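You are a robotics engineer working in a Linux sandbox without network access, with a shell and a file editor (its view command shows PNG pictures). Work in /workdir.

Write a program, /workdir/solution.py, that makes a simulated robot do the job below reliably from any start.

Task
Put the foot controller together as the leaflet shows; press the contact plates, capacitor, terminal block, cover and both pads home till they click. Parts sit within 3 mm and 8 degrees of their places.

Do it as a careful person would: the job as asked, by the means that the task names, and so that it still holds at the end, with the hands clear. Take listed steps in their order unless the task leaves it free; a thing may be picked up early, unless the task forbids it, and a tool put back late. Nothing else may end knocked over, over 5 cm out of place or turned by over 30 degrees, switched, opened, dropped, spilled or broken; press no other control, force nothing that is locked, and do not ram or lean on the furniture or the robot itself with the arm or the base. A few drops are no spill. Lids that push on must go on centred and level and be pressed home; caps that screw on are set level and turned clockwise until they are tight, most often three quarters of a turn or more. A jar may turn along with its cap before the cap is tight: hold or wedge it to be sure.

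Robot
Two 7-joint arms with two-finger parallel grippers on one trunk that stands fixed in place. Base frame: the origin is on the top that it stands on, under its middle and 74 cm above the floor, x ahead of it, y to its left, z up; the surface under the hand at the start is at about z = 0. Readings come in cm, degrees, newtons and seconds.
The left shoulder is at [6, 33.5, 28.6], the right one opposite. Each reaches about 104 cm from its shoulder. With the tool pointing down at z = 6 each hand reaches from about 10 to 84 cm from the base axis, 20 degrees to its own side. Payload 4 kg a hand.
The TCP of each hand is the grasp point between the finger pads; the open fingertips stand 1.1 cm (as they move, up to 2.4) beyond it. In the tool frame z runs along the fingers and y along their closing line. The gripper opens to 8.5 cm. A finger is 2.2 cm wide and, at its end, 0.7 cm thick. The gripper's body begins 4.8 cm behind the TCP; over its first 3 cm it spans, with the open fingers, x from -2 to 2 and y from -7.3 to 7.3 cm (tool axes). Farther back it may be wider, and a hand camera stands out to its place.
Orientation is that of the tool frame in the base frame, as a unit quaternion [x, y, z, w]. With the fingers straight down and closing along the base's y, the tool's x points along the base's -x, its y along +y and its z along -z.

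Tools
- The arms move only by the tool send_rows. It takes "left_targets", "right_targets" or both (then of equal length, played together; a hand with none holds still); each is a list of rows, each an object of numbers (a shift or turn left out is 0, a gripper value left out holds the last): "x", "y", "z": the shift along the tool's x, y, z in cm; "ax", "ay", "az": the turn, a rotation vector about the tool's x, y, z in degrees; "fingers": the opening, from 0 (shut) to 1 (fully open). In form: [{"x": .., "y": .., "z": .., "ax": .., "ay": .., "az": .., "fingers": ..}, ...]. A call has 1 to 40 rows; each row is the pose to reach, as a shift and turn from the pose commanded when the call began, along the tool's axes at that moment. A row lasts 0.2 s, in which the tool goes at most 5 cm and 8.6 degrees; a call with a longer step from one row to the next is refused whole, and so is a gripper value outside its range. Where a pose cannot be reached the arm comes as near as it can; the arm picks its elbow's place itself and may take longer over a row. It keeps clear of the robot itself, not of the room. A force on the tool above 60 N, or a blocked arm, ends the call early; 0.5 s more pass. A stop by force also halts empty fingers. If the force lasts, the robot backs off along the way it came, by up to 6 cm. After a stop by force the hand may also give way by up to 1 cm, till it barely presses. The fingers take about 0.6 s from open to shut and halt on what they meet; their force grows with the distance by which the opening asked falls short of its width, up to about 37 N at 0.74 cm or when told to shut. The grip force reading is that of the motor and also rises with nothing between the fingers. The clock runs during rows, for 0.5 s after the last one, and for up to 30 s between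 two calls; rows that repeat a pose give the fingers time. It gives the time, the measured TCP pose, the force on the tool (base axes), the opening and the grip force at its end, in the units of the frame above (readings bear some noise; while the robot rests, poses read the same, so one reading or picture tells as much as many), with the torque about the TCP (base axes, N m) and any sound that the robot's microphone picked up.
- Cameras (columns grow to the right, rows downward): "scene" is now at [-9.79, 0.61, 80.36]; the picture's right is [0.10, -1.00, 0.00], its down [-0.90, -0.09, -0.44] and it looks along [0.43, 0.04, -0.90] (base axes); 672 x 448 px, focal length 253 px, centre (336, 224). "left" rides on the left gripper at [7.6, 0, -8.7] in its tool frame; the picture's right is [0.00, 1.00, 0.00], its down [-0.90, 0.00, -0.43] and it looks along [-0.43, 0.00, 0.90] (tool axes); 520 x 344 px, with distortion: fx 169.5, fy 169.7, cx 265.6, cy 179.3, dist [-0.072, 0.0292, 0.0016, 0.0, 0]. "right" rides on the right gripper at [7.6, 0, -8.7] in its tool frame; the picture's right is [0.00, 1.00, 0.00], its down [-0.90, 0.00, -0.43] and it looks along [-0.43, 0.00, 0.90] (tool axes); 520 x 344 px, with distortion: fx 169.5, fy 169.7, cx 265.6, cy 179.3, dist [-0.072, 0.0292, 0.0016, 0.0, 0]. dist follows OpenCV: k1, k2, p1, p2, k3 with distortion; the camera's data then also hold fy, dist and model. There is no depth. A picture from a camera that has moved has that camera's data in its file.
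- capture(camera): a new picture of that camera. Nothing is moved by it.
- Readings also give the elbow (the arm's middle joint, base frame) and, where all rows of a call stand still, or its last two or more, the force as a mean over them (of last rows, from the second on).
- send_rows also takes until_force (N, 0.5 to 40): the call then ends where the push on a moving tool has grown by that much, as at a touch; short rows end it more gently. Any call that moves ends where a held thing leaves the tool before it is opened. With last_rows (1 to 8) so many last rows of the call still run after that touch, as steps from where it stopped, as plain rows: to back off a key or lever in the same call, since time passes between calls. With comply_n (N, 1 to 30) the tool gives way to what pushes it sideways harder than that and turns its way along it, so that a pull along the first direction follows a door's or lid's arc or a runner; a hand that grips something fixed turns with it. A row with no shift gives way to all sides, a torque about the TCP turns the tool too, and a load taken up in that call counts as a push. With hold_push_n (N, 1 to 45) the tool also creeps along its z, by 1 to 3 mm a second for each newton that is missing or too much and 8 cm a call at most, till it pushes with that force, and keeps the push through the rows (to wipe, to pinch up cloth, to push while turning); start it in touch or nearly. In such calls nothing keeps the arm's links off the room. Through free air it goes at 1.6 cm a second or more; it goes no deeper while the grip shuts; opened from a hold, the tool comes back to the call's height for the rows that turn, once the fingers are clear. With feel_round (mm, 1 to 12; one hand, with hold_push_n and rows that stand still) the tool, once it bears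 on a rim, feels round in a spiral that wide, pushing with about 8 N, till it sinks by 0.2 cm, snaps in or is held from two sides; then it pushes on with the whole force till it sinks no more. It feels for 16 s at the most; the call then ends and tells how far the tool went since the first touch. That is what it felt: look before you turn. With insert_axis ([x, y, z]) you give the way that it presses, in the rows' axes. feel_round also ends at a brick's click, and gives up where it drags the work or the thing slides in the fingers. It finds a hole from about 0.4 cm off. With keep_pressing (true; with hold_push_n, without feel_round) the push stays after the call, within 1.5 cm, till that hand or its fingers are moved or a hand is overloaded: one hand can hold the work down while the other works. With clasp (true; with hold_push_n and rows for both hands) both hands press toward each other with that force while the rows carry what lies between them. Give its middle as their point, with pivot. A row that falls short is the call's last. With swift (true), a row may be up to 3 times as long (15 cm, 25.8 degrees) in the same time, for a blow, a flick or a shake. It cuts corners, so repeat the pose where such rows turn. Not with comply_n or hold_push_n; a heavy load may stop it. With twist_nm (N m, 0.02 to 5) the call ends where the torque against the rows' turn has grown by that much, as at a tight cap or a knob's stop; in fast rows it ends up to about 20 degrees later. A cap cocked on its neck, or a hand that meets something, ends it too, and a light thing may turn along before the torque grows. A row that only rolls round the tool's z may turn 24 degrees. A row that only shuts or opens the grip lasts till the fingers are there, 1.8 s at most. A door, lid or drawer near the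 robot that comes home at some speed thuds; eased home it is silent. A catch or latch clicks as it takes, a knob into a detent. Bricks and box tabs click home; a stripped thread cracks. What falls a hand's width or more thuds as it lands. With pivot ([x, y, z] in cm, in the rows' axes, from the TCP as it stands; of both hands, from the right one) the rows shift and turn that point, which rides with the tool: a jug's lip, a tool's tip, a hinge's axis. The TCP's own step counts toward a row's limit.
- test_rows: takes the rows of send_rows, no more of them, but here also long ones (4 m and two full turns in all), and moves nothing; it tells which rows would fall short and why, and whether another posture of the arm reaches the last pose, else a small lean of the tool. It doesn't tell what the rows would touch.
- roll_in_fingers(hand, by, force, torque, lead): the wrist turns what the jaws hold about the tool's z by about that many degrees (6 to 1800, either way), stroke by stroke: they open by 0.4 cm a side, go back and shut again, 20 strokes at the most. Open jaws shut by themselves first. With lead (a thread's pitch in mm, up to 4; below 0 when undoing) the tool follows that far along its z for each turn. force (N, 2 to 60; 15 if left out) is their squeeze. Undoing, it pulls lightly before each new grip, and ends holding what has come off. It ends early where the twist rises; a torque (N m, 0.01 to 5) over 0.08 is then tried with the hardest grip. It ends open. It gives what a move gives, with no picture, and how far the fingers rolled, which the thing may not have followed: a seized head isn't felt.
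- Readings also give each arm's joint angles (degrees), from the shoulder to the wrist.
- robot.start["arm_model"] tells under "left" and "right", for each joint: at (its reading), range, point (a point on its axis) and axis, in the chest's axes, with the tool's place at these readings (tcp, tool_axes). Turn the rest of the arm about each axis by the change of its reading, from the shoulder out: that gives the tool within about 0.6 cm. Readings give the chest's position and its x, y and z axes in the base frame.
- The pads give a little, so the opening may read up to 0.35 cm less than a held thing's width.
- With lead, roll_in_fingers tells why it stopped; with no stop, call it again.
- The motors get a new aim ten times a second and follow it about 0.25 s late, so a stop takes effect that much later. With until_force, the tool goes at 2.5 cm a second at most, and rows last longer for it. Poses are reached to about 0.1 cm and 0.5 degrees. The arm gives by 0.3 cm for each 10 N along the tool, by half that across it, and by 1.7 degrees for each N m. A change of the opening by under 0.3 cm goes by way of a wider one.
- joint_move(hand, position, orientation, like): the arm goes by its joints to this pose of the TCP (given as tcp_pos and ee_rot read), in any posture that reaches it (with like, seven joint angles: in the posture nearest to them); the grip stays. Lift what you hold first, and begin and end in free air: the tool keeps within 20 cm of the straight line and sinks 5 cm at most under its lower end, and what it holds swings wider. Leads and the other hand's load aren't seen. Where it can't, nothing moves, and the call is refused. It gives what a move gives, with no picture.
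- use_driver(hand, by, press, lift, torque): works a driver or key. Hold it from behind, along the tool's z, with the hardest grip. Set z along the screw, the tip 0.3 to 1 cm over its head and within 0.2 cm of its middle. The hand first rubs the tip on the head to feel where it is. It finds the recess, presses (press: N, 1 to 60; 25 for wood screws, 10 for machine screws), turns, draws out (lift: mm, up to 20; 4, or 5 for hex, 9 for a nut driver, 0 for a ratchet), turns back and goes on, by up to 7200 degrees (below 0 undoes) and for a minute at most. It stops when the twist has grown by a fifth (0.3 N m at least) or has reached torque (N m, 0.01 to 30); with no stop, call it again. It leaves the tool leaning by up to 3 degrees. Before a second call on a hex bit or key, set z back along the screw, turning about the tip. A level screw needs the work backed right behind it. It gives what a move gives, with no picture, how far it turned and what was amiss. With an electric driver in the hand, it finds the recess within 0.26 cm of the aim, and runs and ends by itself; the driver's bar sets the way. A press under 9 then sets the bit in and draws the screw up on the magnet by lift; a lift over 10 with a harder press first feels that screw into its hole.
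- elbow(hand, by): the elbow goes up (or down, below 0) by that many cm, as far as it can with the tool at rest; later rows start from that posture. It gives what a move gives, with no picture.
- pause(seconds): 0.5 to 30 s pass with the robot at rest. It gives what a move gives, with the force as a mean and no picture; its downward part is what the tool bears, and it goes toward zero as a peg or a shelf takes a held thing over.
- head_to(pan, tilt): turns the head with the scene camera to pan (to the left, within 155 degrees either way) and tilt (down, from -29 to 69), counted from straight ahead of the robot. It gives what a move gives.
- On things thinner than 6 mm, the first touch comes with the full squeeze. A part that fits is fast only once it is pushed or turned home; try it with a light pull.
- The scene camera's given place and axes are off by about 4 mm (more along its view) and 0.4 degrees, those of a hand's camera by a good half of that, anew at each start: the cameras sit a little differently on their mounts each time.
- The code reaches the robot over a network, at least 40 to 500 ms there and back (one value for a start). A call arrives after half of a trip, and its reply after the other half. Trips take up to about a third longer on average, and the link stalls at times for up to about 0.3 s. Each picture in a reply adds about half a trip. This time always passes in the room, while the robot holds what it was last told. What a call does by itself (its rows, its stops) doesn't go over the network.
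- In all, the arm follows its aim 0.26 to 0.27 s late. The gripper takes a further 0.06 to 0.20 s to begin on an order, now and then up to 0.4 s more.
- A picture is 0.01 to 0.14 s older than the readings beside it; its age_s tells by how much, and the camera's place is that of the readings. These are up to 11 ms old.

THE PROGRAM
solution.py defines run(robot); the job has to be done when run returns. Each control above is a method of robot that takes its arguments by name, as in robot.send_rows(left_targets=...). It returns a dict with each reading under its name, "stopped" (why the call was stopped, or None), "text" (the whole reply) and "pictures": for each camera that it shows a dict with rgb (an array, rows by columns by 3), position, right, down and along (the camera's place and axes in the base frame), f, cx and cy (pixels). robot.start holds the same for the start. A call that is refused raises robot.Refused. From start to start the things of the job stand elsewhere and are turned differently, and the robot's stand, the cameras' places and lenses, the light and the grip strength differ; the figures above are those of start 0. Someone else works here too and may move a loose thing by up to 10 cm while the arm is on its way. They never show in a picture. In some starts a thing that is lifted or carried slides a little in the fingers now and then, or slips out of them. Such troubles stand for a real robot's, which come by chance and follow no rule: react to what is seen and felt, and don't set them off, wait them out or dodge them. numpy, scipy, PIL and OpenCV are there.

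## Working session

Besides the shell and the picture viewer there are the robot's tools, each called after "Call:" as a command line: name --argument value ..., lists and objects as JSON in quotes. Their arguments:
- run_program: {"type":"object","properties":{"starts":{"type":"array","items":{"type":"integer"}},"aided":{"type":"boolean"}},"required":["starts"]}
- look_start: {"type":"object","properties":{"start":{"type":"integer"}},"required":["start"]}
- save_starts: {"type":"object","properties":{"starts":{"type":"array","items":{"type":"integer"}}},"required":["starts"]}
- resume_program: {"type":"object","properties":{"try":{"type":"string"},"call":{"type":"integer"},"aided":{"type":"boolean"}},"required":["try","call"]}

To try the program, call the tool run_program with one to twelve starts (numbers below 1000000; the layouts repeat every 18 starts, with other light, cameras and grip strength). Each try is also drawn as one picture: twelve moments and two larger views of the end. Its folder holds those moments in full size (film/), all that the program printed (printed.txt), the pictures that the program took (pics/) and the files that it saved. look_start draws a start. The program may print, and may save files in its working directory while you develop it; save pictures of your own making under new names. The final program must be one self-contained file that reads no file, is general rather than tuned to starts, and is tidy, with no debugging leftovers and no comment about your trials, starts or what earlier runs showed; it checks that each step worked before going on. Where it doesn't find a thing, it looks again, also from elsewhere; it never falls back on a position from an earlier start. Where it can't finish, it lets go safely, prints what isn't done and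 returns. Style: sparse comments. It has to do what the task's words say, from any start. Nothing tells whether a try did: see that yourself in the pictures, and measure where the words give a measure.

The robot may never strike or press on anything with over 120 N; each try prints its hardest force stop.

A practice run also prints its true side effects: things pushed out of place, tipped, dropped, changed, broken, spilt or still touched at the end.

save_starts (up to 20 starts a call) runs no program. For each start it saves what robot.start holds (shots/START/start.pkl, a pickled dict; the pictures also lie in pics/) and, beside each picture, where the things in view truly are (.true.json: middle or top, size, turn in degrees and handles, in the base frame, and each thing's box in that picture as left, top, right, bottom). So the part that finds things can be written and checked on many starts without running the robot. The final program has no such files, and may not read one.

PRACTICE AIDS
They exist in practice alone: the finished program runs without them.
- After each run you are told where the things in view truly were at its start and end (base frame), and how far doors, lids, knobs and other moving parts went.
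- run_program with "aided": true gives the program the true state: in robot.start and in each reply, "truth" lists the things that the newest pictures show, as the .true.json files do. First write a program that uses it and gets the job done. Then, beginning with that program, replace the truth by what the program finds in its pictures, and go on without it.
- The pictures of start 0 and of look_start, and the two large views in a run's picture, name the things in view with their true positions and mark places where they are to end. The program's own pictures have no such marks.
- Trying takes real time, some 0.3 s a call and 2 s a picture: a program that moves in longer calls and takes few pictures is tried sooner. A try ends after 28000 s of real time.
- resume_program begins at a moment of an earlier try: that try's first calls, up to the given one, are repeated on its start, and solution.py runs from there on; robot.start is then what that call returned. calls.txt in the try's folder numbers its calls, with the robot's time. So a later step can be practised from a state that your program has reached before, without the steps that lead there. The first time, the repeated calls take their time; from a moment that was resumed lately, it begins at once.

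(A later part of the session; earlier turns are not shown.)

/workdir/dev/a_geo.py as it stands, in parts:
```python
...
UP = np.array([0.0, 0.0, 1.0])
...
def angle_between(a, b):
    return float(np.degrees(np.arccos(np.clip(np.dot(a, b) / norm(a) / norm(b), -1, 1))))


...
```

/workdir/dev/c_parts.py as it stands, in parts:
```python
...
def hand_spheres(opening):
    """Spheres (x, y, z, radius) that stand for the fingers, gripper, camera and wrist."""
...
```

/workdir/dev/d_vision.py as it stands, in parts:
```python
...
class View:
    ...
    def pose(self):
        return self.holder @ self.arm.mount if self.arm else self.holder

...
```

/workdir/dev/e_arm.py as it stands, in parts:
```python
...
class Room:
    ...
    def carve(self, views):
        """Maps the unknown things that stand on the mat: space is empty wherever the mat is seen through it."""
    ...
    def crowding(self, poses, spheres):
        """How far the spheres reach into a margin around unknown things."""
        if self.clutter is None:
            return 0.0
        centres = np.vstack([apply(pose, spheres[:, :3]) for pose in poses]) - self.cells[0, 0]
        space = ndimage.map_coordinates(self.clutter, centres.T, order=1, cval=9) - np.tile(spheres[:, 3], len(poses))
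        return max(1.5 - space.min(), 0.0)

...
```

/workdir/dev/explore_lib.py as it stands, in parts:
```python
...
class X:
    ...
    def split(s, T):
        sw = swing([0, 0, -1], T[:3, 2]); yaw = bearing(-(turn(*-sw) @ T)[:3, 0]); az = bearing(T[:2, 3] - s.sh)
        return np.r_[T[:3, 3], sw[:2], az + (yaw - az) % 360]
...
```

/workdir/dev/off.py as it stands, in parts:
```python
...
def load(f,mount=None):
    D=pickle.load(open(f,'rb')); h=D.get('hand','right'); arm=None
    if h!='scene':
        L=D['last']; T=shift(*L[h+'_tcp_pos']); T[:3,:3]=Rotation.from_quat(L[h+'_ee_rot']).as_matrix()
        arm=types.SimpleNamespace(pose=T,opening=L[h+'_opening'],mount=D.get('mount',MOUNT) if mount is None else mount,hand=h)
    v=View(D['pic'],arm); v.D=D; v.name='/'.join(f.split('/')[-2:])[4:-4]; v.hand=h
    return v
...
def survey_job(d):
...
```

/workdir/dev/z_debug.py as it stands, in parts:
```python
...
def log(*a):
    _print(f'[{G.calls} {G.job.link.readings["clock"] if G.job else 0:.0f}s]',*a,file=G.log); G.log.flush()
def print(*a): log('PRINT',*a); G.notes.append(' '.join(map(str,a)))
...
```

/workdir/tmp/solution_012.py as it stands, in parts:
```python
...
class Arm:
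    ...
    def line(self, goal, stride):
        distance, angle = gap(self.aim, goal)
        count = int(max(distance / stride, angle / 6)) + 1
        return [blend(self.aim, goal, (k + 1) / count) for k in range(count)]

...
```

Call:
run_program --starts '[13,15,16,17]' --aided true

```text
start 13: the program ran to its end; ended at 4238 s after 2010 calls; force stops 0; side effects: none; picture: runs/018_start13/film.png
truly, at the start (base frame, cm): porcelain block middle [38.7, 22.8, 1.3], turned -163.0 degrees; carbon rod middle [31.4, 35.5, 1.4], turned -90.0 degrees; carbon rod middle [36.4, 35.5, 1.4], turned -90.0 degrees; porcelain plate middle [4.7, 15.6, 0.4], turned 128.0 degrees; return spring middle [47.2, 26.7, 1.1], turned 56.0 degrees; plunger middle [15.5, 0.1, 1.7], turned 44.0 degrees; contact plate middle [42.3, 30.4, 1.1], turned -74.0 degrees; contact plate middle [39.8, 15.7, 1.1], turned 94.0 degrees; capacitor middle [18.2, 19.2, 1.0], turned -134.0 degrees; terminal block middle [46.6, 34.4, 0.9], turned -166.0 degrees; controller cover middle [27.6, -12.0, 2.0], turned 112.0 degrees; toe pad middle [48.4, -9.3, 0.6], turned 153.0 degrees; heel pad middle [42.2, 2.6, 0.6], turned 11.0 degrees; controller base middle [26.4, 12.0, 1.3], turned -90.0 degrees; controller leaflet middle [60.1, 16.1, 13.3], turned -90.0 degrees; folded blue t-shirt middle [23.6, 53.5, 3.1], turned -89.0 degrees
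truly, at the end (base frame, cm): 
done 9 cpu 638 |  the left arm was held up | contact p it does not click and may be upside down | contact p the left arm was held up | FAILED contact plate | terminal  it does not click and may be upside down | FELL HOME spring | FELL HOME plunger | heel pad it does not go in | heel pad it does not go in | heel pad it does not go in | heel pad it does not go in | heel pad it does not go in | heel pad it does not go in | heel pad it does not go in | FAILED heel pad | toe pad it does not go in | toe pad it does not go in | toe pad it does not go in | toe pad it does not go in | toe pad it does not go in | toe pad it does not go in | toe pad it does not go in | FAILED toe pad | The foot controller is assembled.

start 15: the program ran to its end; ended at 1990 s after 1001 calls; force stops 0; side effects: none; picture: runs/018_start15/film.png
truly, at the start (base frame, cm): porcelain block middle [23.0, 35.4, 1.3], turned -79.0 degrees; carbon rod middle [31.4, 35.5, 1.4], turned -90.0 degrees; carbon rod middle [36.4, 35.5, 1.4], turned -90.0 degrees; porcelain plate middle [43.1, 7.9, 0.4], turned -174.0 degrees; return spring middle [17.1, 28.9, 1.1], turned -79.0 degrees; plunger middle [32.1, -14.9, 1.7], turned 66.0 degrees; contact plate middle [11.7, 7.8, 1.1], turned -124.0 degrees; contact plate middle [17.7, 33.8, 1.1], turned 4.0 degrees; capacitor middle [43.0, 27.9, 1.0], turned -122.0 degrees; terminal block middle [28.6, -8.2, 0.9], turned -6.0 degrees; controller cover middle [13.8, -12.9, 2.0], turned -14.0 degrees; toe pad middle [15.7, 2.4, 0.6], turned 161.0 degrees; heel pad middle [39.0, -19.3, 0.6], turned -99.0 degrees; controller leaflet middle [59.8, 6.9, 13.3], turned -91.0 degrees; armature middle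 [39.9, -28.1, 6.7], turned -90.0 degrees; oil ring middle [31.9, -24.9, 0.4], turned -90.0 degrees
truly, at the end (base frame, cm): porcelain block middle [26.4, 15.2, 2.0], turned -90.0 degrees; porcelain plate middle [26.4, 15.2, 2.9], turned 90.0 degrees; plunger middle [26.4, 7.1, 3.2], turned -12.0 degrees; contact plate middle [26.4, 11.8, 2.4], turned -91.0 degrees; capacitor middle [23.0, 14.6, 2.0], turned -89.0 degrees; terminal block middle [23.4, 7.1, 1.6], turned 90.0 degrees; controller cover middle [26.3, 11.9, 3.1], turned -90.0 degrees; toe pad middle [26.4, 7.1, 4.7], turned 97.0 degrees; heel pad middle [26.3, 13.4, 4.9], turned -90.0 degrees; folded blue t-shirt middle [23.6, 53.5, 3.1], turned -89.0 degrees; folded blue t-shirt middle [23.9, 53.9, 1.0], turned -91.0 degrees; top end bell middle [24.9, -70.0, 2.5], turned -90.0 degrees; red sock middle [27.1, 76.2, 0.7], its own corners (two of the hem, then the upper outer ends) [[13.7, 88.8, 1.5], [22.5, 69.3, 0.3], [44.6, 67.9, 0.8], [44.5, 75.4, 1.3]], the middle of its top edge [25.3, 78.5, 0.5], 100% lying open; bronze bush middle [31.9, -43.5, 0.9], turned -90.0 degrees; thrust collar middle [37.4, -50.0, 0.4], turned -90.0 degrees; red sock middle [27.1, 76.3, 0.2], its own corners (two of the hem, then the upper outer ends) [[13.6, 89.1, 0.5], [22.5, 69.3, 0.1], [44.7, 67.9, 0.2], [44.6, 75.6, 0.2]], the middle of its top edge [25.2, 78.6, 0.1], 100% lying open
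done 12 cpu 398 | terminal  it does not click and may be upside down | terminal  the left arm was held up | capacitor it does not click and may be upside down | capacitor the left arm was held up | capacitor it does not click and may be upside down | capacitor the left arm was held up | FAILED capacitor | cover it does not go in | cover it slipped out | The foot controller is assembled.

start 16: the program ran to its end; ended at 1388 s after 775 calls; force stops 0; side effects: mo armature tipped; mo armature was pushed out of place; picture: runs/018_start16/film.png
truly, at the start (base frame, cm): porcelain block middle [35.1, 25.8, 1.3], turned -22.0 degrees; carbon rod middle [31.4, 35.5, 1.4], turned -90.0 degrees; carbon rod middle [36.4, 35.5, 1.4], turned -90.0 degrees; porcelain plate middle [47.4, 40.3, 0.4], turned -163.0 degrees; return spring middle [39.7, -9.8, 1.1], turned -3.0 degrees; plunger middle [42.1, 16.3, 1.7], turned -46.0 degrees; contact plate middle [7.9, 20.3, 1.1], turned -71.0 degrees; contact plate middle [36.0, 14.6, 1.1], turned 88.0 degrees; capacitor middle [19.9, 31.3, 1.0], turned -134.0 degrees; terminal block middle [41.0, -5.6, 0.9], turned -38.0 degrees; controller cover middle [23.2, -7.4, 2.0], turned -26.0 degrees; toe pad middle [37.1, -17.1, 0.6], turned 79.0 degrees; heel pad middle [48.3, -21.9, 0.6], turned -79.0 degrees; controller base middle [26.4, 12.0, 1.3], turned -90.0 degrees; controller leaflet middle [60.4, 12.1, 13.3], turned -88.0 degrees; armature middle [39.9, -28.1, 6.7], turned -90.0 degrees
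truly, at the end (base frame, cm): porcelain block middle [26.4, 15.3, 2.0], turned -90.0 degrees; porcelain plate middle [26.5, 15.3, 2.9], turned 90.0 degrees; plunger middle [26.4, 7.2, 3.2], turned 36.0 degrees; contact plate middle [26.4, 18.7, 2.4], turned 90.0 degrees; contact plate middle [26.4, 11.9, 2.4], turned 90.0 degrees; capacitor middle [29.3, 7.2, 1.7], turned -91.0 degrees; terminal block middle [23.5, 7.2, 1.6], turned 89.0 degrees; controller cover middle [26.4, 12.0, 3.1], turned -90.0 degrees; toe pad middle [26.4, 7.2, 4.7], turned 30.0 degrees; heel pad middle [26.4, 13.5, 4.9], turned -90.0 degrees; folded blue t-shirt middle [23.6, 53.5, 3.1], turned -89.0 degrees; top end bell middle [24.9, -70.0, 2.5], turned -90.0 degrees; folded blue t-shirt middle [23.9, 53.9, 1.0], turned -91.0 degrees; bronze bush middle [31.9, -43.5, 0.9], turned -90.0 degrees; red sock middle [27.1, 76.2, 0.7], its own corners (two of the hem, then the upper outer ends) [[13.7, 88.8, 1.5], [22.5, 69.3, 0.3], [44.6, 67.9, 0.8], [44.5, 75.4, 1.3]], the middle of its top edge [25.3, 78.5, 0.5], 100% lying open; thrust collar middle [37.4, -50.0, 0.4], turned -90.0 degrees
done 13 cpu 254 | Survey: no hand can look there. | terminal  it does not click and may be upside down | FELL HOME spring | toe pad it is not where it was | The foot controller is assembled.

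start 17: the program ran to its end; ended at 1647 s after 843 calls; force stops 0; side effects: none; picture: runs/018_start17/film.png
truly, at the start (base frame, cm): porcelain block middle [14.5, 25.9, 1.3], turned -92.0 degrees; carbon rod middle [31.4, 36.0, 1.4], turned -90.0 degrees; carbon rod middle [36.4, 35.5, 1.4], turned -90.0 degrees; porcelain plate middle [39.3, 20.2, 0.4], turned 96.0 degrees; return spring middle [22.2, 0.0, 1.1], turned -158.0 degrees; plunger middle [42.1, 1.3, 1.7], turned 176.0 degrees; contact plate middle [28.5, 31.3, 1.1], turned -10.0 degrees; contact plate middle [42.7, 36.1, 1.1], turned -127.0 degrees; capacitor middle [45.1, 21.6, 1.0], turned 133.0 degrees; terminal block middle [15.3, 4.9, 0.9], turned -151.0 degrees; controller cover middle [20.0, -12.6, 2.0], turned -23.0 degrees; toe pad middle [40.3, 13.2, 0.6], turned 5.0 degrees; heel pad middle [38.1, -9.4, 0.6], turned 38.0 degrees; folded blue t-shirt middle [23.6, 53.5, 3.1], turned -89.0 degrees; folded blue t-shirt middle [23.9, 53.9, 1.0], turned -91.0 degrees; controller base middle [26.4, 12.0, 1.3], turned -90.0 degrees
truly, at the end (base frame, cm): porcelain block middle [26.4, 15.2, 2.0], turned -90.0 degrees; porcelain plate middle [26.5, 15.2, 2.9], turned 90.0 degrees; plunger middle [26.5, 7.2, 3.2], turned -144.0 degrees; contact plate middle [26.5, 18.6, 2.4], turned 89.0 degrees; contact plate middle [26.4, 11.8, 2.4], turned 90.0 degrees; capacitor middle [29.3, 7.2, 1.7], turned -90.0 degrees; terminal block middle [23.5, 7.2, 1.6], turned 90.0 degrees; controller cover middle [26.4, 12.0, 3.1], turned -90.0 degrees; toe pad middle [26.5, 7.2, 4.7], turned 101.0 degrees; heel pad middle [26.4, 13.5, 4.9], turned 90.0 degrees; folded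 blue t-shirt middle [23.6, 53.5, 3.1], turned -89.0 degrees; folded blue t-shirt middle [23.9, 53.9, 1.0], turned -91.0 degrees; top end bell middle [24.9, -70.0, 2.5], turned -90.0 degrees; red sock middle [27.1, 76.2, 0.7], its own corners (two of the hem, then the upper outer ends) [[13.8, 88.8, 1.5], [22.6, 69.3, 0.3], [44.6, 67.9, 0.8], [44.6, 75.4, 1.3]], the middle of its top edge [25.3, 78.4, 0.5], 100% lying open; bronze bush middle [31.9, -43.5, 0.9], turned -90.0 degrees; red sock middle [27.1, 76.3, 0.2], its own corners (two of the hem, then the upper outer ends) [[13.6, 89.1, 0.5], [22.5, 69.3, 0.1], [44.7, 67.9, 0.2], [44.6, 75.6, 0.2]], the middle of its top edge [25.3, 78.6, 0.1], 100% lying open
done 13 cpu 322 | porcelain it slipped out | terminal  it does not click and may be upside down | terminal  the left arm was held up | capacitor it slipped out | capacitor it is not where it was | capacitor the left arm was held up | cover it slipped out | heel pad it slipped out | The foot controller is assembled.
```

```bash
cd /workdir; cat > dev/drops.py <<'EOF'
import sys,re,glob
W=int(sys.argv[2]) if len(sys.argv)>2 else 520
for f in sorted(glob.glob(f'runs/{sys.argv[1]}*/log.txt')):
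    print(f); line=''; ns=0; on=False
    for l in open(f):
        l=re.sub(r'\s+',' ',l)
        if 'DROP' in l or 'PRINT' in l and 'slipped' in l: print(line[:W]); line=l.split('] ')[1][5:18]; ns=0; on=True
        elif 'close_look' in l: on=False
        elif not on: pass
        elif '] study' in l and 'TROUBLE' not in l:
            ns+=1; m=re.search(r' (\S+) (v\d+) b\[(.*?)\] lean (\d+)(?: ERR \[(.*?)\] yaw (\S+) ttilt (\d+))?',l)
            e=max(abs(float(x)) for x in m[5].split()) if m[5] else 9
            line+=f' | {m[2]} s{m[1]} '+(f'({",".join(str(round(float(x),1)) for x in m[3].split())}) ' if ns==1 else '')+f'L{m[4]}/{m[7]} e{e:.1f}'
        elif '] choose' in l: line+=' NOPLAN' if 'TROUBLE' in l else (' fit' if 'fit True' in l else ' rel')+re.search(r'lean (\S+)',l)[1]
        elif 'PRINT' in l and 'no hand can take' not in l: line+=' !'+l.strip()[-10:]
    print(line[:W])
EOF
python3 dev/drops.py 018 | cut -c1-560; grep -B4 "PRINT.*held up" runs/018_start1[57]/log.txt | cut -c25-220 | head -30
```

```text
runs/018_start13/log.txt

carbon rod  | v22 s0.61 (-4.0,1.6,0.6) L1/11 e2.1 | v31 s0.46 L0/9 e16.0 | v34 s0.60 L0/9 e20.4 | v37 s0.49 L0/9 e12.7 | v40 s0.54 L0/11 e24.7 fit8>0
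 carbon ro it | v44 s0.69 (-5.5,1.8,2.7) L8/166 e1.7 fit0>0
 carbon ro it | v48 s0.61 (-4.9,3.8,1.4) L0/169 e1.5 | v57 s0.44 L0/9 e16.7 | v60 s0.48 L0/9 e20.2 | v63 s0.34 L0/9 e13.6 | v66 s0.46 L0/169 e26.0 fit0>0 ! missed it | v70 s0.62 L0/169 e1.1 | v79 s0.30 L0/9 e15.9 | v82 s0.49 L0/9 e12.7 | v85 s0.44 L0/169 e26.3 | v88 s0.56 L0/169 e26.4 fit0>0 ! missed it | v92 s0.62 L0/169 e1.1 | v101 s0.30 L0/9 e16.1 | v104 s0.49 L0/9 e12.9 | v107 s0.46 L0/169 e25.6 rel0>13 ! missed it | v111 s0.64 L13/169 e0.7 | v120 s0.30 L0/9 e15.7 | v123 s0.49 L0/9 e12.4 | v126 s0.47 L0/169 e26
contact plate | v162 s1.01 (-1.7,6.8,1.1) L0/90 e4.6 rel40>50 !as held up | v166 s0.94 L42/90 e5.5 rel32>58 | v170 s0.99 L0/180 e0.0 fit8>8 !pside down | v174 s0.68 L0/180 e0.1 rel40>49 | v178 s0.95 L90/90 e0.0 rel48>42 !as held up | v182 s0.95 L35/90 e8.2 rel0>0 | v186 s1.01 L90/90 e0.0 rel32>58 !tact plate
porcelain pla | v192 s0.96 (-3.2,-0.0,0.4) L0/None e9.0 fit23>2
terminal bloc | v200 s0.87 (4.9,-2.8,0.9) L0/None e9.0 fit21>15 !pside down | v204 s0.79 L0/None e9.0 rel48>42 | v208 s0.94 L90/None e9.0 rel32>58 | v212 s0.91 L0/None e9.0 fit0>0
capacitor  | v218 s0.85 (2.2,0.5,1.0) L0/None e9.0 rel32>39 | v222 s0.95 L0/None e9.0 fit0>0
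spring  | v228 s0.72 (4.8,0.1,1.1) L0/None e9.0 !OME spring
plunger  | v233 s0.73 (4.7,-0.0,1.7) L0/None e9.0 !ME plunger
cover  | v238 s0.94 (0.1,-0.0,2.0) L0/None e9.0 fit11>2
heel pad  | v244 s0.88 (0.8,3.1,0.6) L0/None e9.0 fit0>0 ! not go in | v249 s1.02 L0/None e9.0 fit0>0 ! not go in | v254 s1.02 L0/None e9.0 fit0>0 ! not go in | v259 s1.01 L0/None e9.0 fit0>0 ! not go in | v264 s1.01 L0/None e9.0 fit0>0 ! not go in | v269 s1.01 L0/None e9.0 fit0>0 ! not go in | v274 s1.02 L0/None e9.0 fit0>0 ! not go in !D heel pad
toe pad  | v281 s0.97 (5.8,1.4,0.6) L2/None e9.0 fit10>13 ! not go in | v286 s1.04 L0/None e9.0 fit0>0 ! not go in | v291 s1.03 L0/None e9.0 fit0>0 ! not go in | v296 s1.03 L0/None e9.0 fit0>0 ! not go in | v301 s1.03 L0/None e9.0 fit0>0 ! not go in | v306 s1.03 L0/None e9.0 fit0>0 ! not go in | v311 s1.02 L0/None e9.0 fit0>0 ! not go in !ED toe pad !assembled.
runs/018_start15/log.txt

porcelain blo | v17 s0.91 (-8.3,-0.8,1.3) L0/12 e3.9 fit1>12
porcelain pla | v42 s0.99 (-2.6,1.5,0.4) L0/0 e5.7 rel0>0 | v46 s1.03 L0/0 e0.0 fit0>0
terminal bloc | v54 s0.79 (6.0,-2.5,0.9) L0/90 e3.1 rel0>4 | v58 s0.95 L90/90 e0.1 rel40>50 | v62 s0.96 L0/180 e0.5 fit0>0 !pside down | v66 s0.81 L0/180 e0.0 rel32>57 | v70 s0.93 L90/90 e0.1 rel40>50 !as held up | v74 s0.93 L24/0 e0.6 fit0>0
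capacitor  | v80 s0.85 (4.7,2.9,1.0) L0/91 e1.0 rel40>48 | v84 s0.99 L0/180 e0.1 fit0>0 !pside down | v88 s0.72 L0/180 e0.0 rel24>56 | v92 s0.99 L90/90 e0.2 rel48>42 !as held up | v96 s0.82 L26/151 e3.7 fit8>18 !pside down | v100 s0.73 L0/180 e0.1 rel24>55 | v104 s0.99 L90/90 e0.2 rel48>42 !as held up ! capacitor
spring  | v110 s0.79 (-6.0,-4.8,1.1) L0/0 e4.3 fit8>8
plunger  | v119 s0.87 (4.9,-0.0,1.7) L0/98 e8.7 rel32>66 | v123 s0.90 L0/0 e0.1 fit0>0
cover  | v131 s0.94 (2.6,-1.2,2.0) L0/14 e2.3 fit14>4 ! not go in | v136 s1.00 L0/0 e0.1 fit0>0
 cover it sli | v140 s0.95 (-1.9,-11.7,2.0) L0/0 e8.3 fit0>0
toe pad  | v150 s1.05 (8.9,-9.3,0.6) L0/0 e1.2 fit0>0 !assembled.
runs/018_start16/log.txt

porcelain blo | v17 s0.65 (-7.3,3.5,1.3) L1/14 e4.3 | v26 s0.93 L0/14 e0.5 fit16>8
carbon rod  | v34 s0.78 (-3.2,1.4,0.6) L0/12 e1.3 fit0>0
terminal bloc | v79 s0.95 (9.6,3.8,0.9) L0/90 e5.9 rel32>58 | v83 s0.96 L0/None e9.0 fit0>0 !pside down | v87 s0.81 L0/180 e0.1 rel40>50 | v91 s0.93 L90/90 e0.1 rel24>66 | v95 s0.93 L0/0 e0.1 fit0>0
capacitor  | v101 s0.77 (2.3,2.0,1.0) L0/9 e3.4 fit8>1
spring  | v107 s0.73 (4.8,0.1,1.1) L0/0 e0.7 !OME spring
plunger  | v112 s0.86 (2.5,4.0,1.7) L0/0 e2.6 fit0>0
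cover  | v120 s0.94 (2.5,-0.3,2.0) L0/13 e4.6 fit13>0
heel pad  | v126 s1.01 (13.7,9.4,0.6) L1/0 e3.2 fit0>0
toe pad  | v135 s1.05 (12.1,3.4,0.6) L0/0 e5.0 fit0>0 !assembled.
runs/018_start17/log.txt

porcelain blo | v17 s0.86 (-3.4,0.1,1.3) L0/0 e2.5 fit1>0
carbon rod  | v30 s0.66 (-5.8,1.8,0.6) L0/13 e5.5 | v39 s0.82 L0/13 e0.6 fit14>0
porcelain pla | v55 s0.97 (-3.2,-0.1,0.4) L0/14 e7.3 fit14>0
 porcelain it | v59 s1.02 (-4.4,7.0,0.9) L13/13 e0.7 fit14>8
terminal bloc | v67 s0.92 (4.9,-3.5,0.9) L1/180 e5.2 fit0>0 !pside down | v71 s0.80 L0/180 e0.0 rel2>14 | v75 s0.92 L90/180 e0.4 rel32>58 | v79 s0.88 L90/90 e0.1 rel48>42 !as held up | v83 s0.63 L25/19 e9.4 | v92 s0.47 L0/19 e43.5 | v95 s0.49 L90/19 e45.4 fit11>15
 capacitor it | v101 s0.76 (-0.7,9.1,1.0) L0/0 e8.2 fit0>0 !ere it was | v105 s0.96 L0/0 e5.2 fit0>0 !as held up | v109 s0.93 L0/0 e0.1 fit0>0
spring  | v115 s0.68 (4.8,-0.1,1.1) L0/0 e1.2 rel8>8 | v119 s0.76 L0/0 e0.3 fit0>0
plunger  | v127 s0.90 (8.7,10.4,1.7) L0/0 e3.7 fit0>0
 cover it sli | v135 s0.96 (21.7,-5.7,2.0) L0/0 e2.8 fit0>0
 heel pad it  | v141 s0.90 (12.7,7.0,0.6) L0/0 e6.1 fit0>0
toe pad  | v147 s0.94 (2.6,5.2,0.6) L0/0 e2.2 fit0>0 !assembled.
-[397 725s] probe False [0.03 0.05 0.09]
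-[398 726s] pick 
-[399 729s]   EXTRA {'left hand out of reach, approached as far as the arm can': 'row 13 (row 13: joint 1 at its end (1 is at the shoulder); short by 0.5 cm and 9.0 degrees)'}
-[400 730s] carry TROUBLE the left arm was held up
:[400 730s] PRINT terminal  the left arm was held up

-[565 1110s] probe False [ 0.17 -0.05 -0.02]
-[566 1111s] pick 
-[567 1115s]   EXTRA {'left hand out of reach, approached as far as the arm can': 'row 17 (row 17: joint 1 at its end (1 is at the shoulder); short by 0.9 cm and 4.0 degrees)'}
-[568 1116s] carry TROUBLE the left arm was held up
:[568 1116s] PRINT capacitor the left arm was held up

-[665 1344s] probe False [-0.03 -0.03  0.1 ]
-[666 1346s] pick 
-[667 1350s]   EXTRA {'left hand out of reach, approached as far as the arm can': 'row 17 (row 17: joint 1 at its end (1 is at the shoulder); short by 0.9 cm and 3.0 degrees)'}
-[668 1351s] carry TROUBLE the left arm was held up
:[668 1351s] PRINT capacitor the left arm was held up

-[439 811s] probe False [ 0.01 -0.06 -0.04]
-[440 812s] pick 
-[441 816s]   EXTRA {'left hand out of reach, approached as far as the arm can': 'row 17 (row 17: joint 1 at its end (1 is at the shoulder); short by 0.9 cm and 3.0 degrees)'}
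-[442 818s] carry TROUBLE the left arm was held up
:[442 818s] PRINT terminal  the left arm was held up

-[584 1161s] probe False [ 0.08 -0.03  0.02]
-[585 1162s] pick 
-[586 1166s]   EXTRA {'left hand out of reach, approached as far as the arm can': 'row 12 (row 12: joint 1 at its end (1 is at the shoulder); short by 0.9 cm and 1.0 degrees)'}
-[587 1167s] carry TROUBLE the left arm was held up
:[587 1167s] PRINT capacitor the left arm was held up
```

```bash
cd /workdir && grep -n "HEARD\|STOP\|EXTRA\|TEST\|Survey" runs/018_start16/log.txt | grep -v "snap" | cut -c1-200; head -c 1500 runs/018_start16/printed.txt; ls runs/018_start16 | grep -v pkl; python3 - <<'EOF'
import pickle
S=pickle.load(open('shots/0/start.pkl','rb'))
for h in('left','right'): print(h,{k:S['arm_model'][h][k] for k in('at','range')},S['arm_model'][h]['axis'][0])
EOF
```

```text
36:[223 372s]   EXTRA {'right hand out of reach, approached as far as the arm can': 'row 3 (row 3: joint 1 at its end (1 is at the shoulder); short by 2.2 cm and 5.0 degrees)'}
38:[225 373s]   TEST right hand would fall short: row 1, 2, 3, 4, 5, 6, 7, 8, 9, 10, 11, 12, 13, 14, 15, 16, 17, 18, 19, 20 (row 1: joint 1 at its end (1 is at the shoulder); short by 2.5 cm and 3.0 d
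39:[226 373s]   TEST right hand would fall short: row 1, 2, 3, 4, 5, 6, 7, 8, 9, 10, 11, 12, 13, 14, 15, 16, 17, 18, 19, 20 (row 1: joint 1 at its end (1 is at the shoulder); short by 2.5 cm and 4.0 d
40:[227 373s]   TEST right hand would fall short: row 1, 2, 3, 4, 5, 6, 7, 8, 9, 10, 11, 12, 13, 14, 15, 16, 17, 18, 19, 20 (row 1: joint 1 at its end (1 is at the shoulder); short by 2.6 cm and 5.0 d
41:[228 373s]   TEST right hand would fall short: row 1, 2, 3, 4, 5, 6, 7, 8, 9, 10, 11, 12, 13, 14, 15, 16, 17, 18, 19, 20, 21 (row 1: joint 1 at its end (1 is at the shoulder); short by 1.8 cm and 1
42:[229 373s]   TEST right hand would fall short: row 1, 2, 3, 4, 5, 6, 7, 8, 9, 10, 11, 12, 13, 14, 15, 16, 17, 18, 19, 20, 21 (row 1: joint 1 at its end (1 is at the shoulder); short by 1.7 cm and 2
43:[230 373s]   TEST right hand would fall short: row 1, 2, 3, 4, 5, 6, 7, 8, 9, 10, 11, 12, 13, 14, 15, 16, 17, 18, 19 (row 1: joint 1 at its end (1 is at the shoulder); short by 2.0 cm and 3.0 degre
44:[231 373s]   TEST right hand would fall short: row 1, 2, 3, 4, 5, 6, 7, 8, 9, 10, 11, 12, 13, 14, 15, 16, 17, 18, 19, 20, 21, 22 (row 1: joint 1 at its end (1 is at the shoulder); short by 2.2 cm a
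45:[232 373s]   TEST right hand would fall short: row 1, 2, 3, 4, 5, 6, 7, 8, 9, 10, 11, 12, 13, 14, 15, 16, 17, 18, 19, 20, 21 (row 1: joint 1 at its end (1 is at the shoulder); short by 2.0 cm and 4
46:[233 373s]   TEST right hand would fall short: row 1, 2, 3, 4, 5, 6, 7, 8, 9, 10, 11, 12, 13, 14, 15, 16, 17, 18, 19, 20, 21, 22, 23 (row 1: joint 1 at its end (1 is at the shoulder); short by 1.9 
47:[234 373s]   TEST right hand would fall short: row 1, 2, 3, 4, 5, 6, 7, 8, 9, 10, 11, 12, 13, 14, 15, 16, 17, 18, 19, 20, 21, 22, 23, 24 (row 1: joint 1 at its end (1 is at the shoulder); short by 
48:[235 373s]   TEST right hand would fall short: row 1, 2, 3, 4, 5, 6, 7, 8, 9, 10, 11, 12, 13, 14, 15, 16, 17, 18, 19, 20 (row 1: joint 1 at its end (1 is at the shoulder); short by 2.8 cm and 6.0 d
49:[236 373s]   TEST right hand would fall short: row 1, 2, 3, 4, 5, 6, 7, 8, 9, 10, 11, 12, 13, 14, 15, 16, 17, 18, 19, 20, 21, 22, 23, 24, 25 (row 1: joint 1 at its end (1 is at the shoulder); short
50:[236 373s] PRINT Survey: no hand can look there.
51:[237 373s]   TEST right hand would fall short: row 1, 2, 3, 4, 5, 6, 7, 8, 9, 10, 11, 12, 13, 14, 15, 16, 17, 18 (row 1: joint 1 at its end (1 is at the shoulder); short by 2.7 cm and 1.0 degrees; 
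52:[238 373s]   TEST right hand would fall short: row 1, 2, 3, 4, 5, 6, 7, 8, 9, 10, 11, 12, 13, 14, 15, 16, 17, 18 (row 1: joint 1 at its end (1 is at the shoulder); short by 2.6 cm and 1.0 degrees; 
53:[239 373s]   TEST right hand would fall short: row 1, 2, 3, 4, 5, 6, 7, 8, 9, 10, 11, 12, 13, 14, 15, 16, 17, 18, 19, 20 (row 1: joint 1 at its end (1 is at the shoulder); short by 2.4 cm and 2.0 d
54:[240 373s]   TEST right hand would fall short: row 1, 2, 3, 4, 5, 6, 7, 8, 9, 10, 11, 12, 13, 14, 15, 16, 17, 18 (row 1: joint 1 at its end (1 is at the shoulder); short by 2.6 cm and 3.0 degrees; 
55:[241 373s]   TEST right hand would fall short: row 1, 2, 3, 4, 5, 6, 7, 8, 9, 10, 11, 12, 13, 14, 15, 16, 17, 18, 19, 20 (row 1: joint 1 at its end (1 is at the shoulder); short by 2.5 cm and 3.0 d
56:[242 373s]   TEST right hand would fall short: row 1, 2, 3, 4, 5, 6, 7, 8, 9, 10, 11, 12, 13, 14, 15, 16, 17, 18 (row 1: joint 1 at its end (1 is at the shoulder); short by 2.7 cm and 4.0 degrees; 
57:[269 420s]   EXTRA {'right hand out of reach, approached as far as the arm can': 'row 3 (row 3: joint 1 at its end (1 is at the shoulder); short by 2.2 cm and 5.0 degrees)'}
done 13 cpu 254 | Survey: no hand can look there. | terminal  it does not click and may be upside down | FELL HOME spring | toe pad it is not where it was | The foot controller is assembled.
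calls.txt
film
film.png
log.txt
pics
printed.txt
solution.py
left {'at': [4.21, 17.97, 38.1, 95.62, -11.66, 70.43, -143.55], 'range': [[-175.0, 175.0], [-126.0, 126.0], [-175.0, 175.0], [2.0, 145.0], [-175.0, 175.0], [-117.0, 117.0], [-175.0, 175.0]]} [0.0, 0.0, -1.0]
right {'at': [49.09, 23.51, 0.54, 74.63, -0.24, 81.82, 131.43], 'range': [[-175.0, 175.0], [-126.0, 126.0], [-175.0, 175.0], [2.0, 145.0], [-175.0, 175.0], [-117.0, 117.0], [-175.0, 175.0]]} [0.0, 0.0, 1.0]
```

View /workdir/runs/018_start16/film.png

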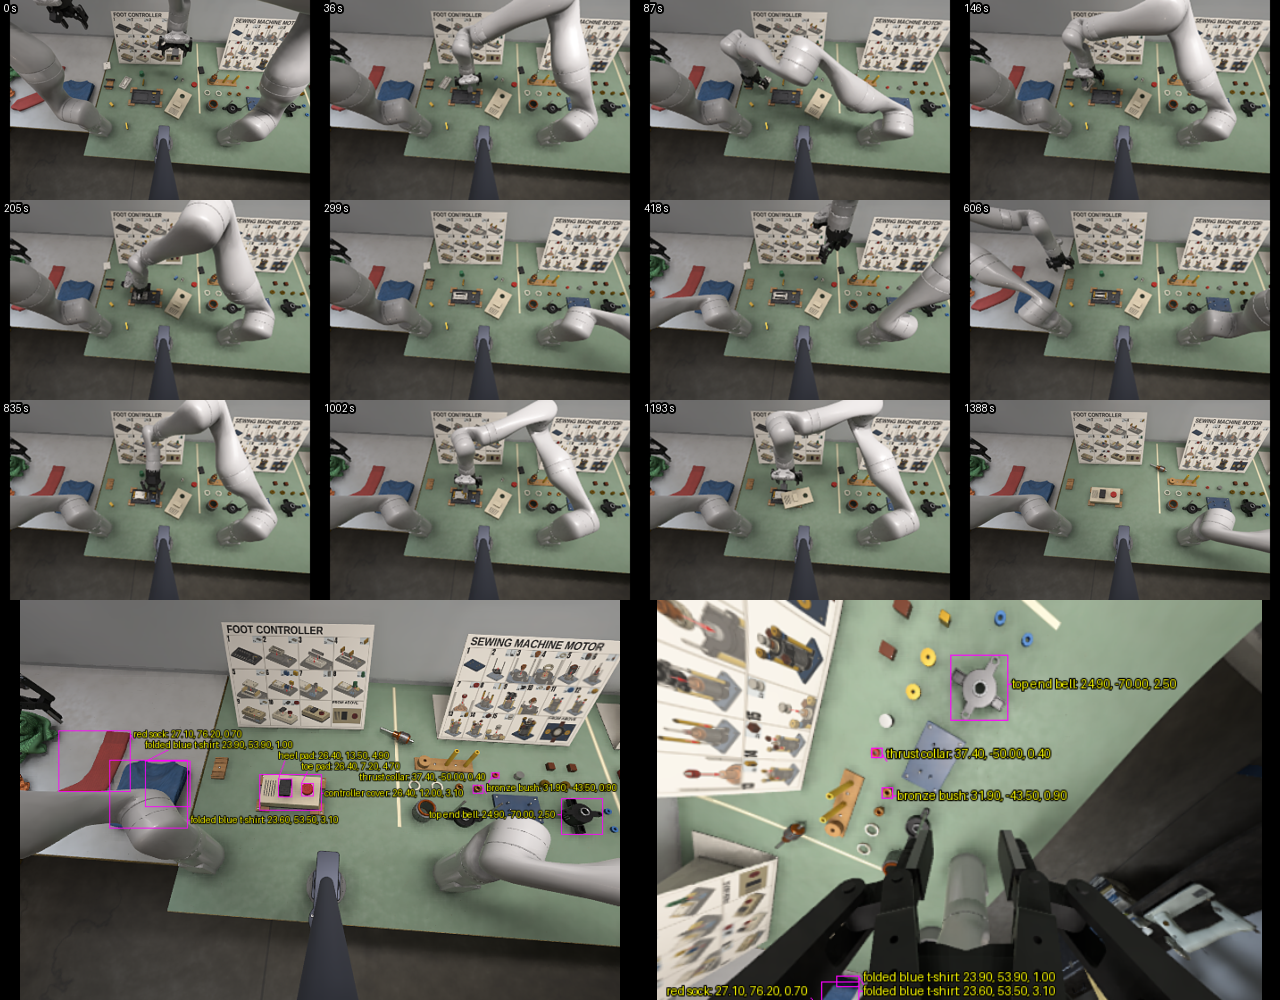

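```bash
cd /workdir && cat > tmp/t22.py <<'EOF'
exec(open('dev/off.py').read())
d='runs/018_start16'
job,allv,vs=survey_job(d); D=pickle.load(open(glob.glob(d+'/v013*')[0],'rb'))
for p,q in zip(job.parts,D['poses']): p.pose=q
job.room.carve(allv); room=job.room
for n in range(118,134):
    v=load(glob.glob(f'{d}/v{n:03d}*')[0]); T=v.holder
    print(v.name[8:],T[:3,3].round(1),'cam',v.pose[:3,3].round(1),'lean %.0f'%angle_between(-UP,T[:3,2]),'crowd %.1f'%room.crowding([T],hand_spheres(v.arm.opening)),[(t['centre'],t['tilt']) for t in v.D['truth'] if t['name']=='armature'])
i=(np.array([39.9,-28.1])-room.cells[0,0,:2]).round().astype(int)
print((room.clutter[i[0]-6:i[0]+7,i[1]-6:i[1]+7]==0).sum(2))
EOF
python3 tmp/t22.py; grep -A14 "close_look heel" runs/018_start16/log.txt | cut -c1-150 | head -8;  grep -A8 "close_look toe" runs/018_start16/log.txt | cut -c1-150 | head -12
```

```text
v118_cover_study [25.3 10.2 17. ] cam [30.7  4.8 25.4] lean 0 crowd 0.0 []
v119_cover_study [25.7  8.6 16.8] cam [29.4 15.2 25.2] lean 0 crowd 0.0 []
v120_cover_study [27.1  9.5 16.9] cam [19.4  9.5 25.3] lean 0 crowd 0.0 []
v121_cover_pick [23.4  5.5 10.6] cam [19.4 10.8 19.8] lean 13 crowd 0.0 []
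v122_heel-pad_close_look [ 47.2 -26.3   8.1] cam [ 49.5 -17.   14.2] lean 15 crowd 2.4 [([39.9, -28.1, 6.7], 0)]
v123_heel-pad_pick [ 48.3 -21.9   5.7] cam [ 46.9 -14.4  14.2] lean 0 crowd 3.5 [([39.9, -28.1, 6.7], 0)]
v124_heel-pad_study [35.6 -0.6  8.6] cam [37.6 -8.  17.1] lean 0 crowd 0.0 []
v125_heel-pad_study [35.1 -2.5  8.8] cam [40.5  2.9 17.3] lean 0 crowd 0.0 [([39.9, -28.1, 6.7], 0)]
v126_heel-pad_study [36.9 -2.   8.6] cam [29.6 -0.  17.1] lean 0 crowd 0.0 [([39.9, -28.1, 6.7], 0)]
v127_heel-pad_pick [38.  -5.   5.7] cam [36.3  2.4 14.1] lean 0 crowd 0.0 [([39.9, -28.1, 6.7], 0)]
v128_toe-pad_close_look [35.  -9.6  4.6] cam [ 36.3 -14.6  14.7] lean 15 crowd 0.0 [([39.9, -28.1, 6.7], 0)]
v129_toe-pad_pick [ 37.1 -17.    6.1] cam [ 44.3 -14.4  14.5] lean 0 crowd 1.8 [([39.9, -28.1, 6.7], 0)]
v130_toe-pad_close_look [34.8 -9.6  4.8] cam [ 36.2 -14.6  14.9] lean 15 crowd 0.0 [([39.9, -28.1, 6.7], 0)]
v131_toe-pad_close_look [ 43.2 -27.8   6.9] cam [ 39.4 -21.1  15.3] lean 0 crowd 2.4 [([40.3, -27.8, 6.8], 6)]
v132_toe-pad_pick [ 40.1 -22.3   5.8] cam [ 40.3 -16.   15.3] lean 8 crowd 3.4 [([49.4, -19.9, 1.7], 90)]
v133_toe-pad_study [29.2  0.6  8.4] cam [33.  -5.9 16.8] lean 1 crowd 0.0 []
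[[11 11 10 11 10  9  9  8  7  6  5  4  3]
 [ 9 11 11 11  9 10  9  9  8  7  6  3  2]
 [13 13 13 10 10  9  9 10  9  8  7  3  1]
 [14 15 15  9 10 11 13 15 14 13  6  4  0]
 [14 14  9  9  9 11 15 15 14 11  5  0  0]
 [14  8  9  9  9 12 15 13 12  6  4  0  0]
 [13  8  8  8 11 15 15 11  8  5  0  0  0]
 [ 7  9  8  9 12 15 12  9  4  4  0  0  0]
 [ 8  8  9 11 15 15 10  5  3  0  0  0  0]
 [ 8  8 10 13 15 10  5  0  0  0  0  0  0]
 [ 7  8 11 15 15  9  3  0  0  0  0  0  0]
 [ 9 10 15 15 11  5  2  0  0  0  0  0  0]
 [10 11 15 14  9  5  2  0  0  0  0  0  0]]
[685 1217s] close_look heel pad True v122 b[33.84 21.9   0.58] lean 0 ERR [-0.01  0.06 -0.02] yaw -0.4 ttilt 0
[686 1217s] choose right cost 7.3 w 5.1 o 6.3 fit True lean 0>0 up 1
[690 1223s] probe False [-0.07  0.01  0.03]
[691 1225s] pick 
[692 1228s] DROP heel pad
[696 1232s] let_go b[13.7   9.43  0.61] lean 
[708 1251s] study heel pad True 1.01 v126 b[13.7   9.43  0.61] lean 1 ERR [-2.07  3.21  0.01] yaw -7.5 ttilt 0
[709 1251s] choose right cost 0.1 w 5.1 o 6.3 fit True lean 0>0 up 1
[724 1288s] close_look toe pad True v128 b[29.13 10.63  0.55] lean 0 ERR [-0.08 -0.03 -0.05] yaw 0.0 ttilt 0
[725 1288s] choose right cost 6.4 w 3.5 o 4.7 fit True lean 0>0 up 1
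[728 1296s] pick TROUBLE it is not where it was
[728 1296s] PRINT toe pad it is not where it was
[731 1300s] let_go b[29.13 10.63  0.55] lean 
[740 1320s] close_look toe pad True v131 b[34.17 13.68  0.55] lean 0 ERR [-0.02  0.03 -0.05] yaw 0.0 ttilt 0
[741 1320s] choose right cost 8.1 w 3.5 o 4.7 fit True lean 8>8 up 1
[745 1333s] probe False [-0.13  0.12  0.  ]
[746 1335s] pick 
[747 1338s] DROP toe pad
[751 1343s] let_go b[12.12  3.44  0.56] lean 
[763 1360s] study toe pad True 1.05 v135 b[12.12  3.44  0.56] lean 0 ERR [-2.36  4.99 -0.04] yaw 0.0 ttilt 0
```

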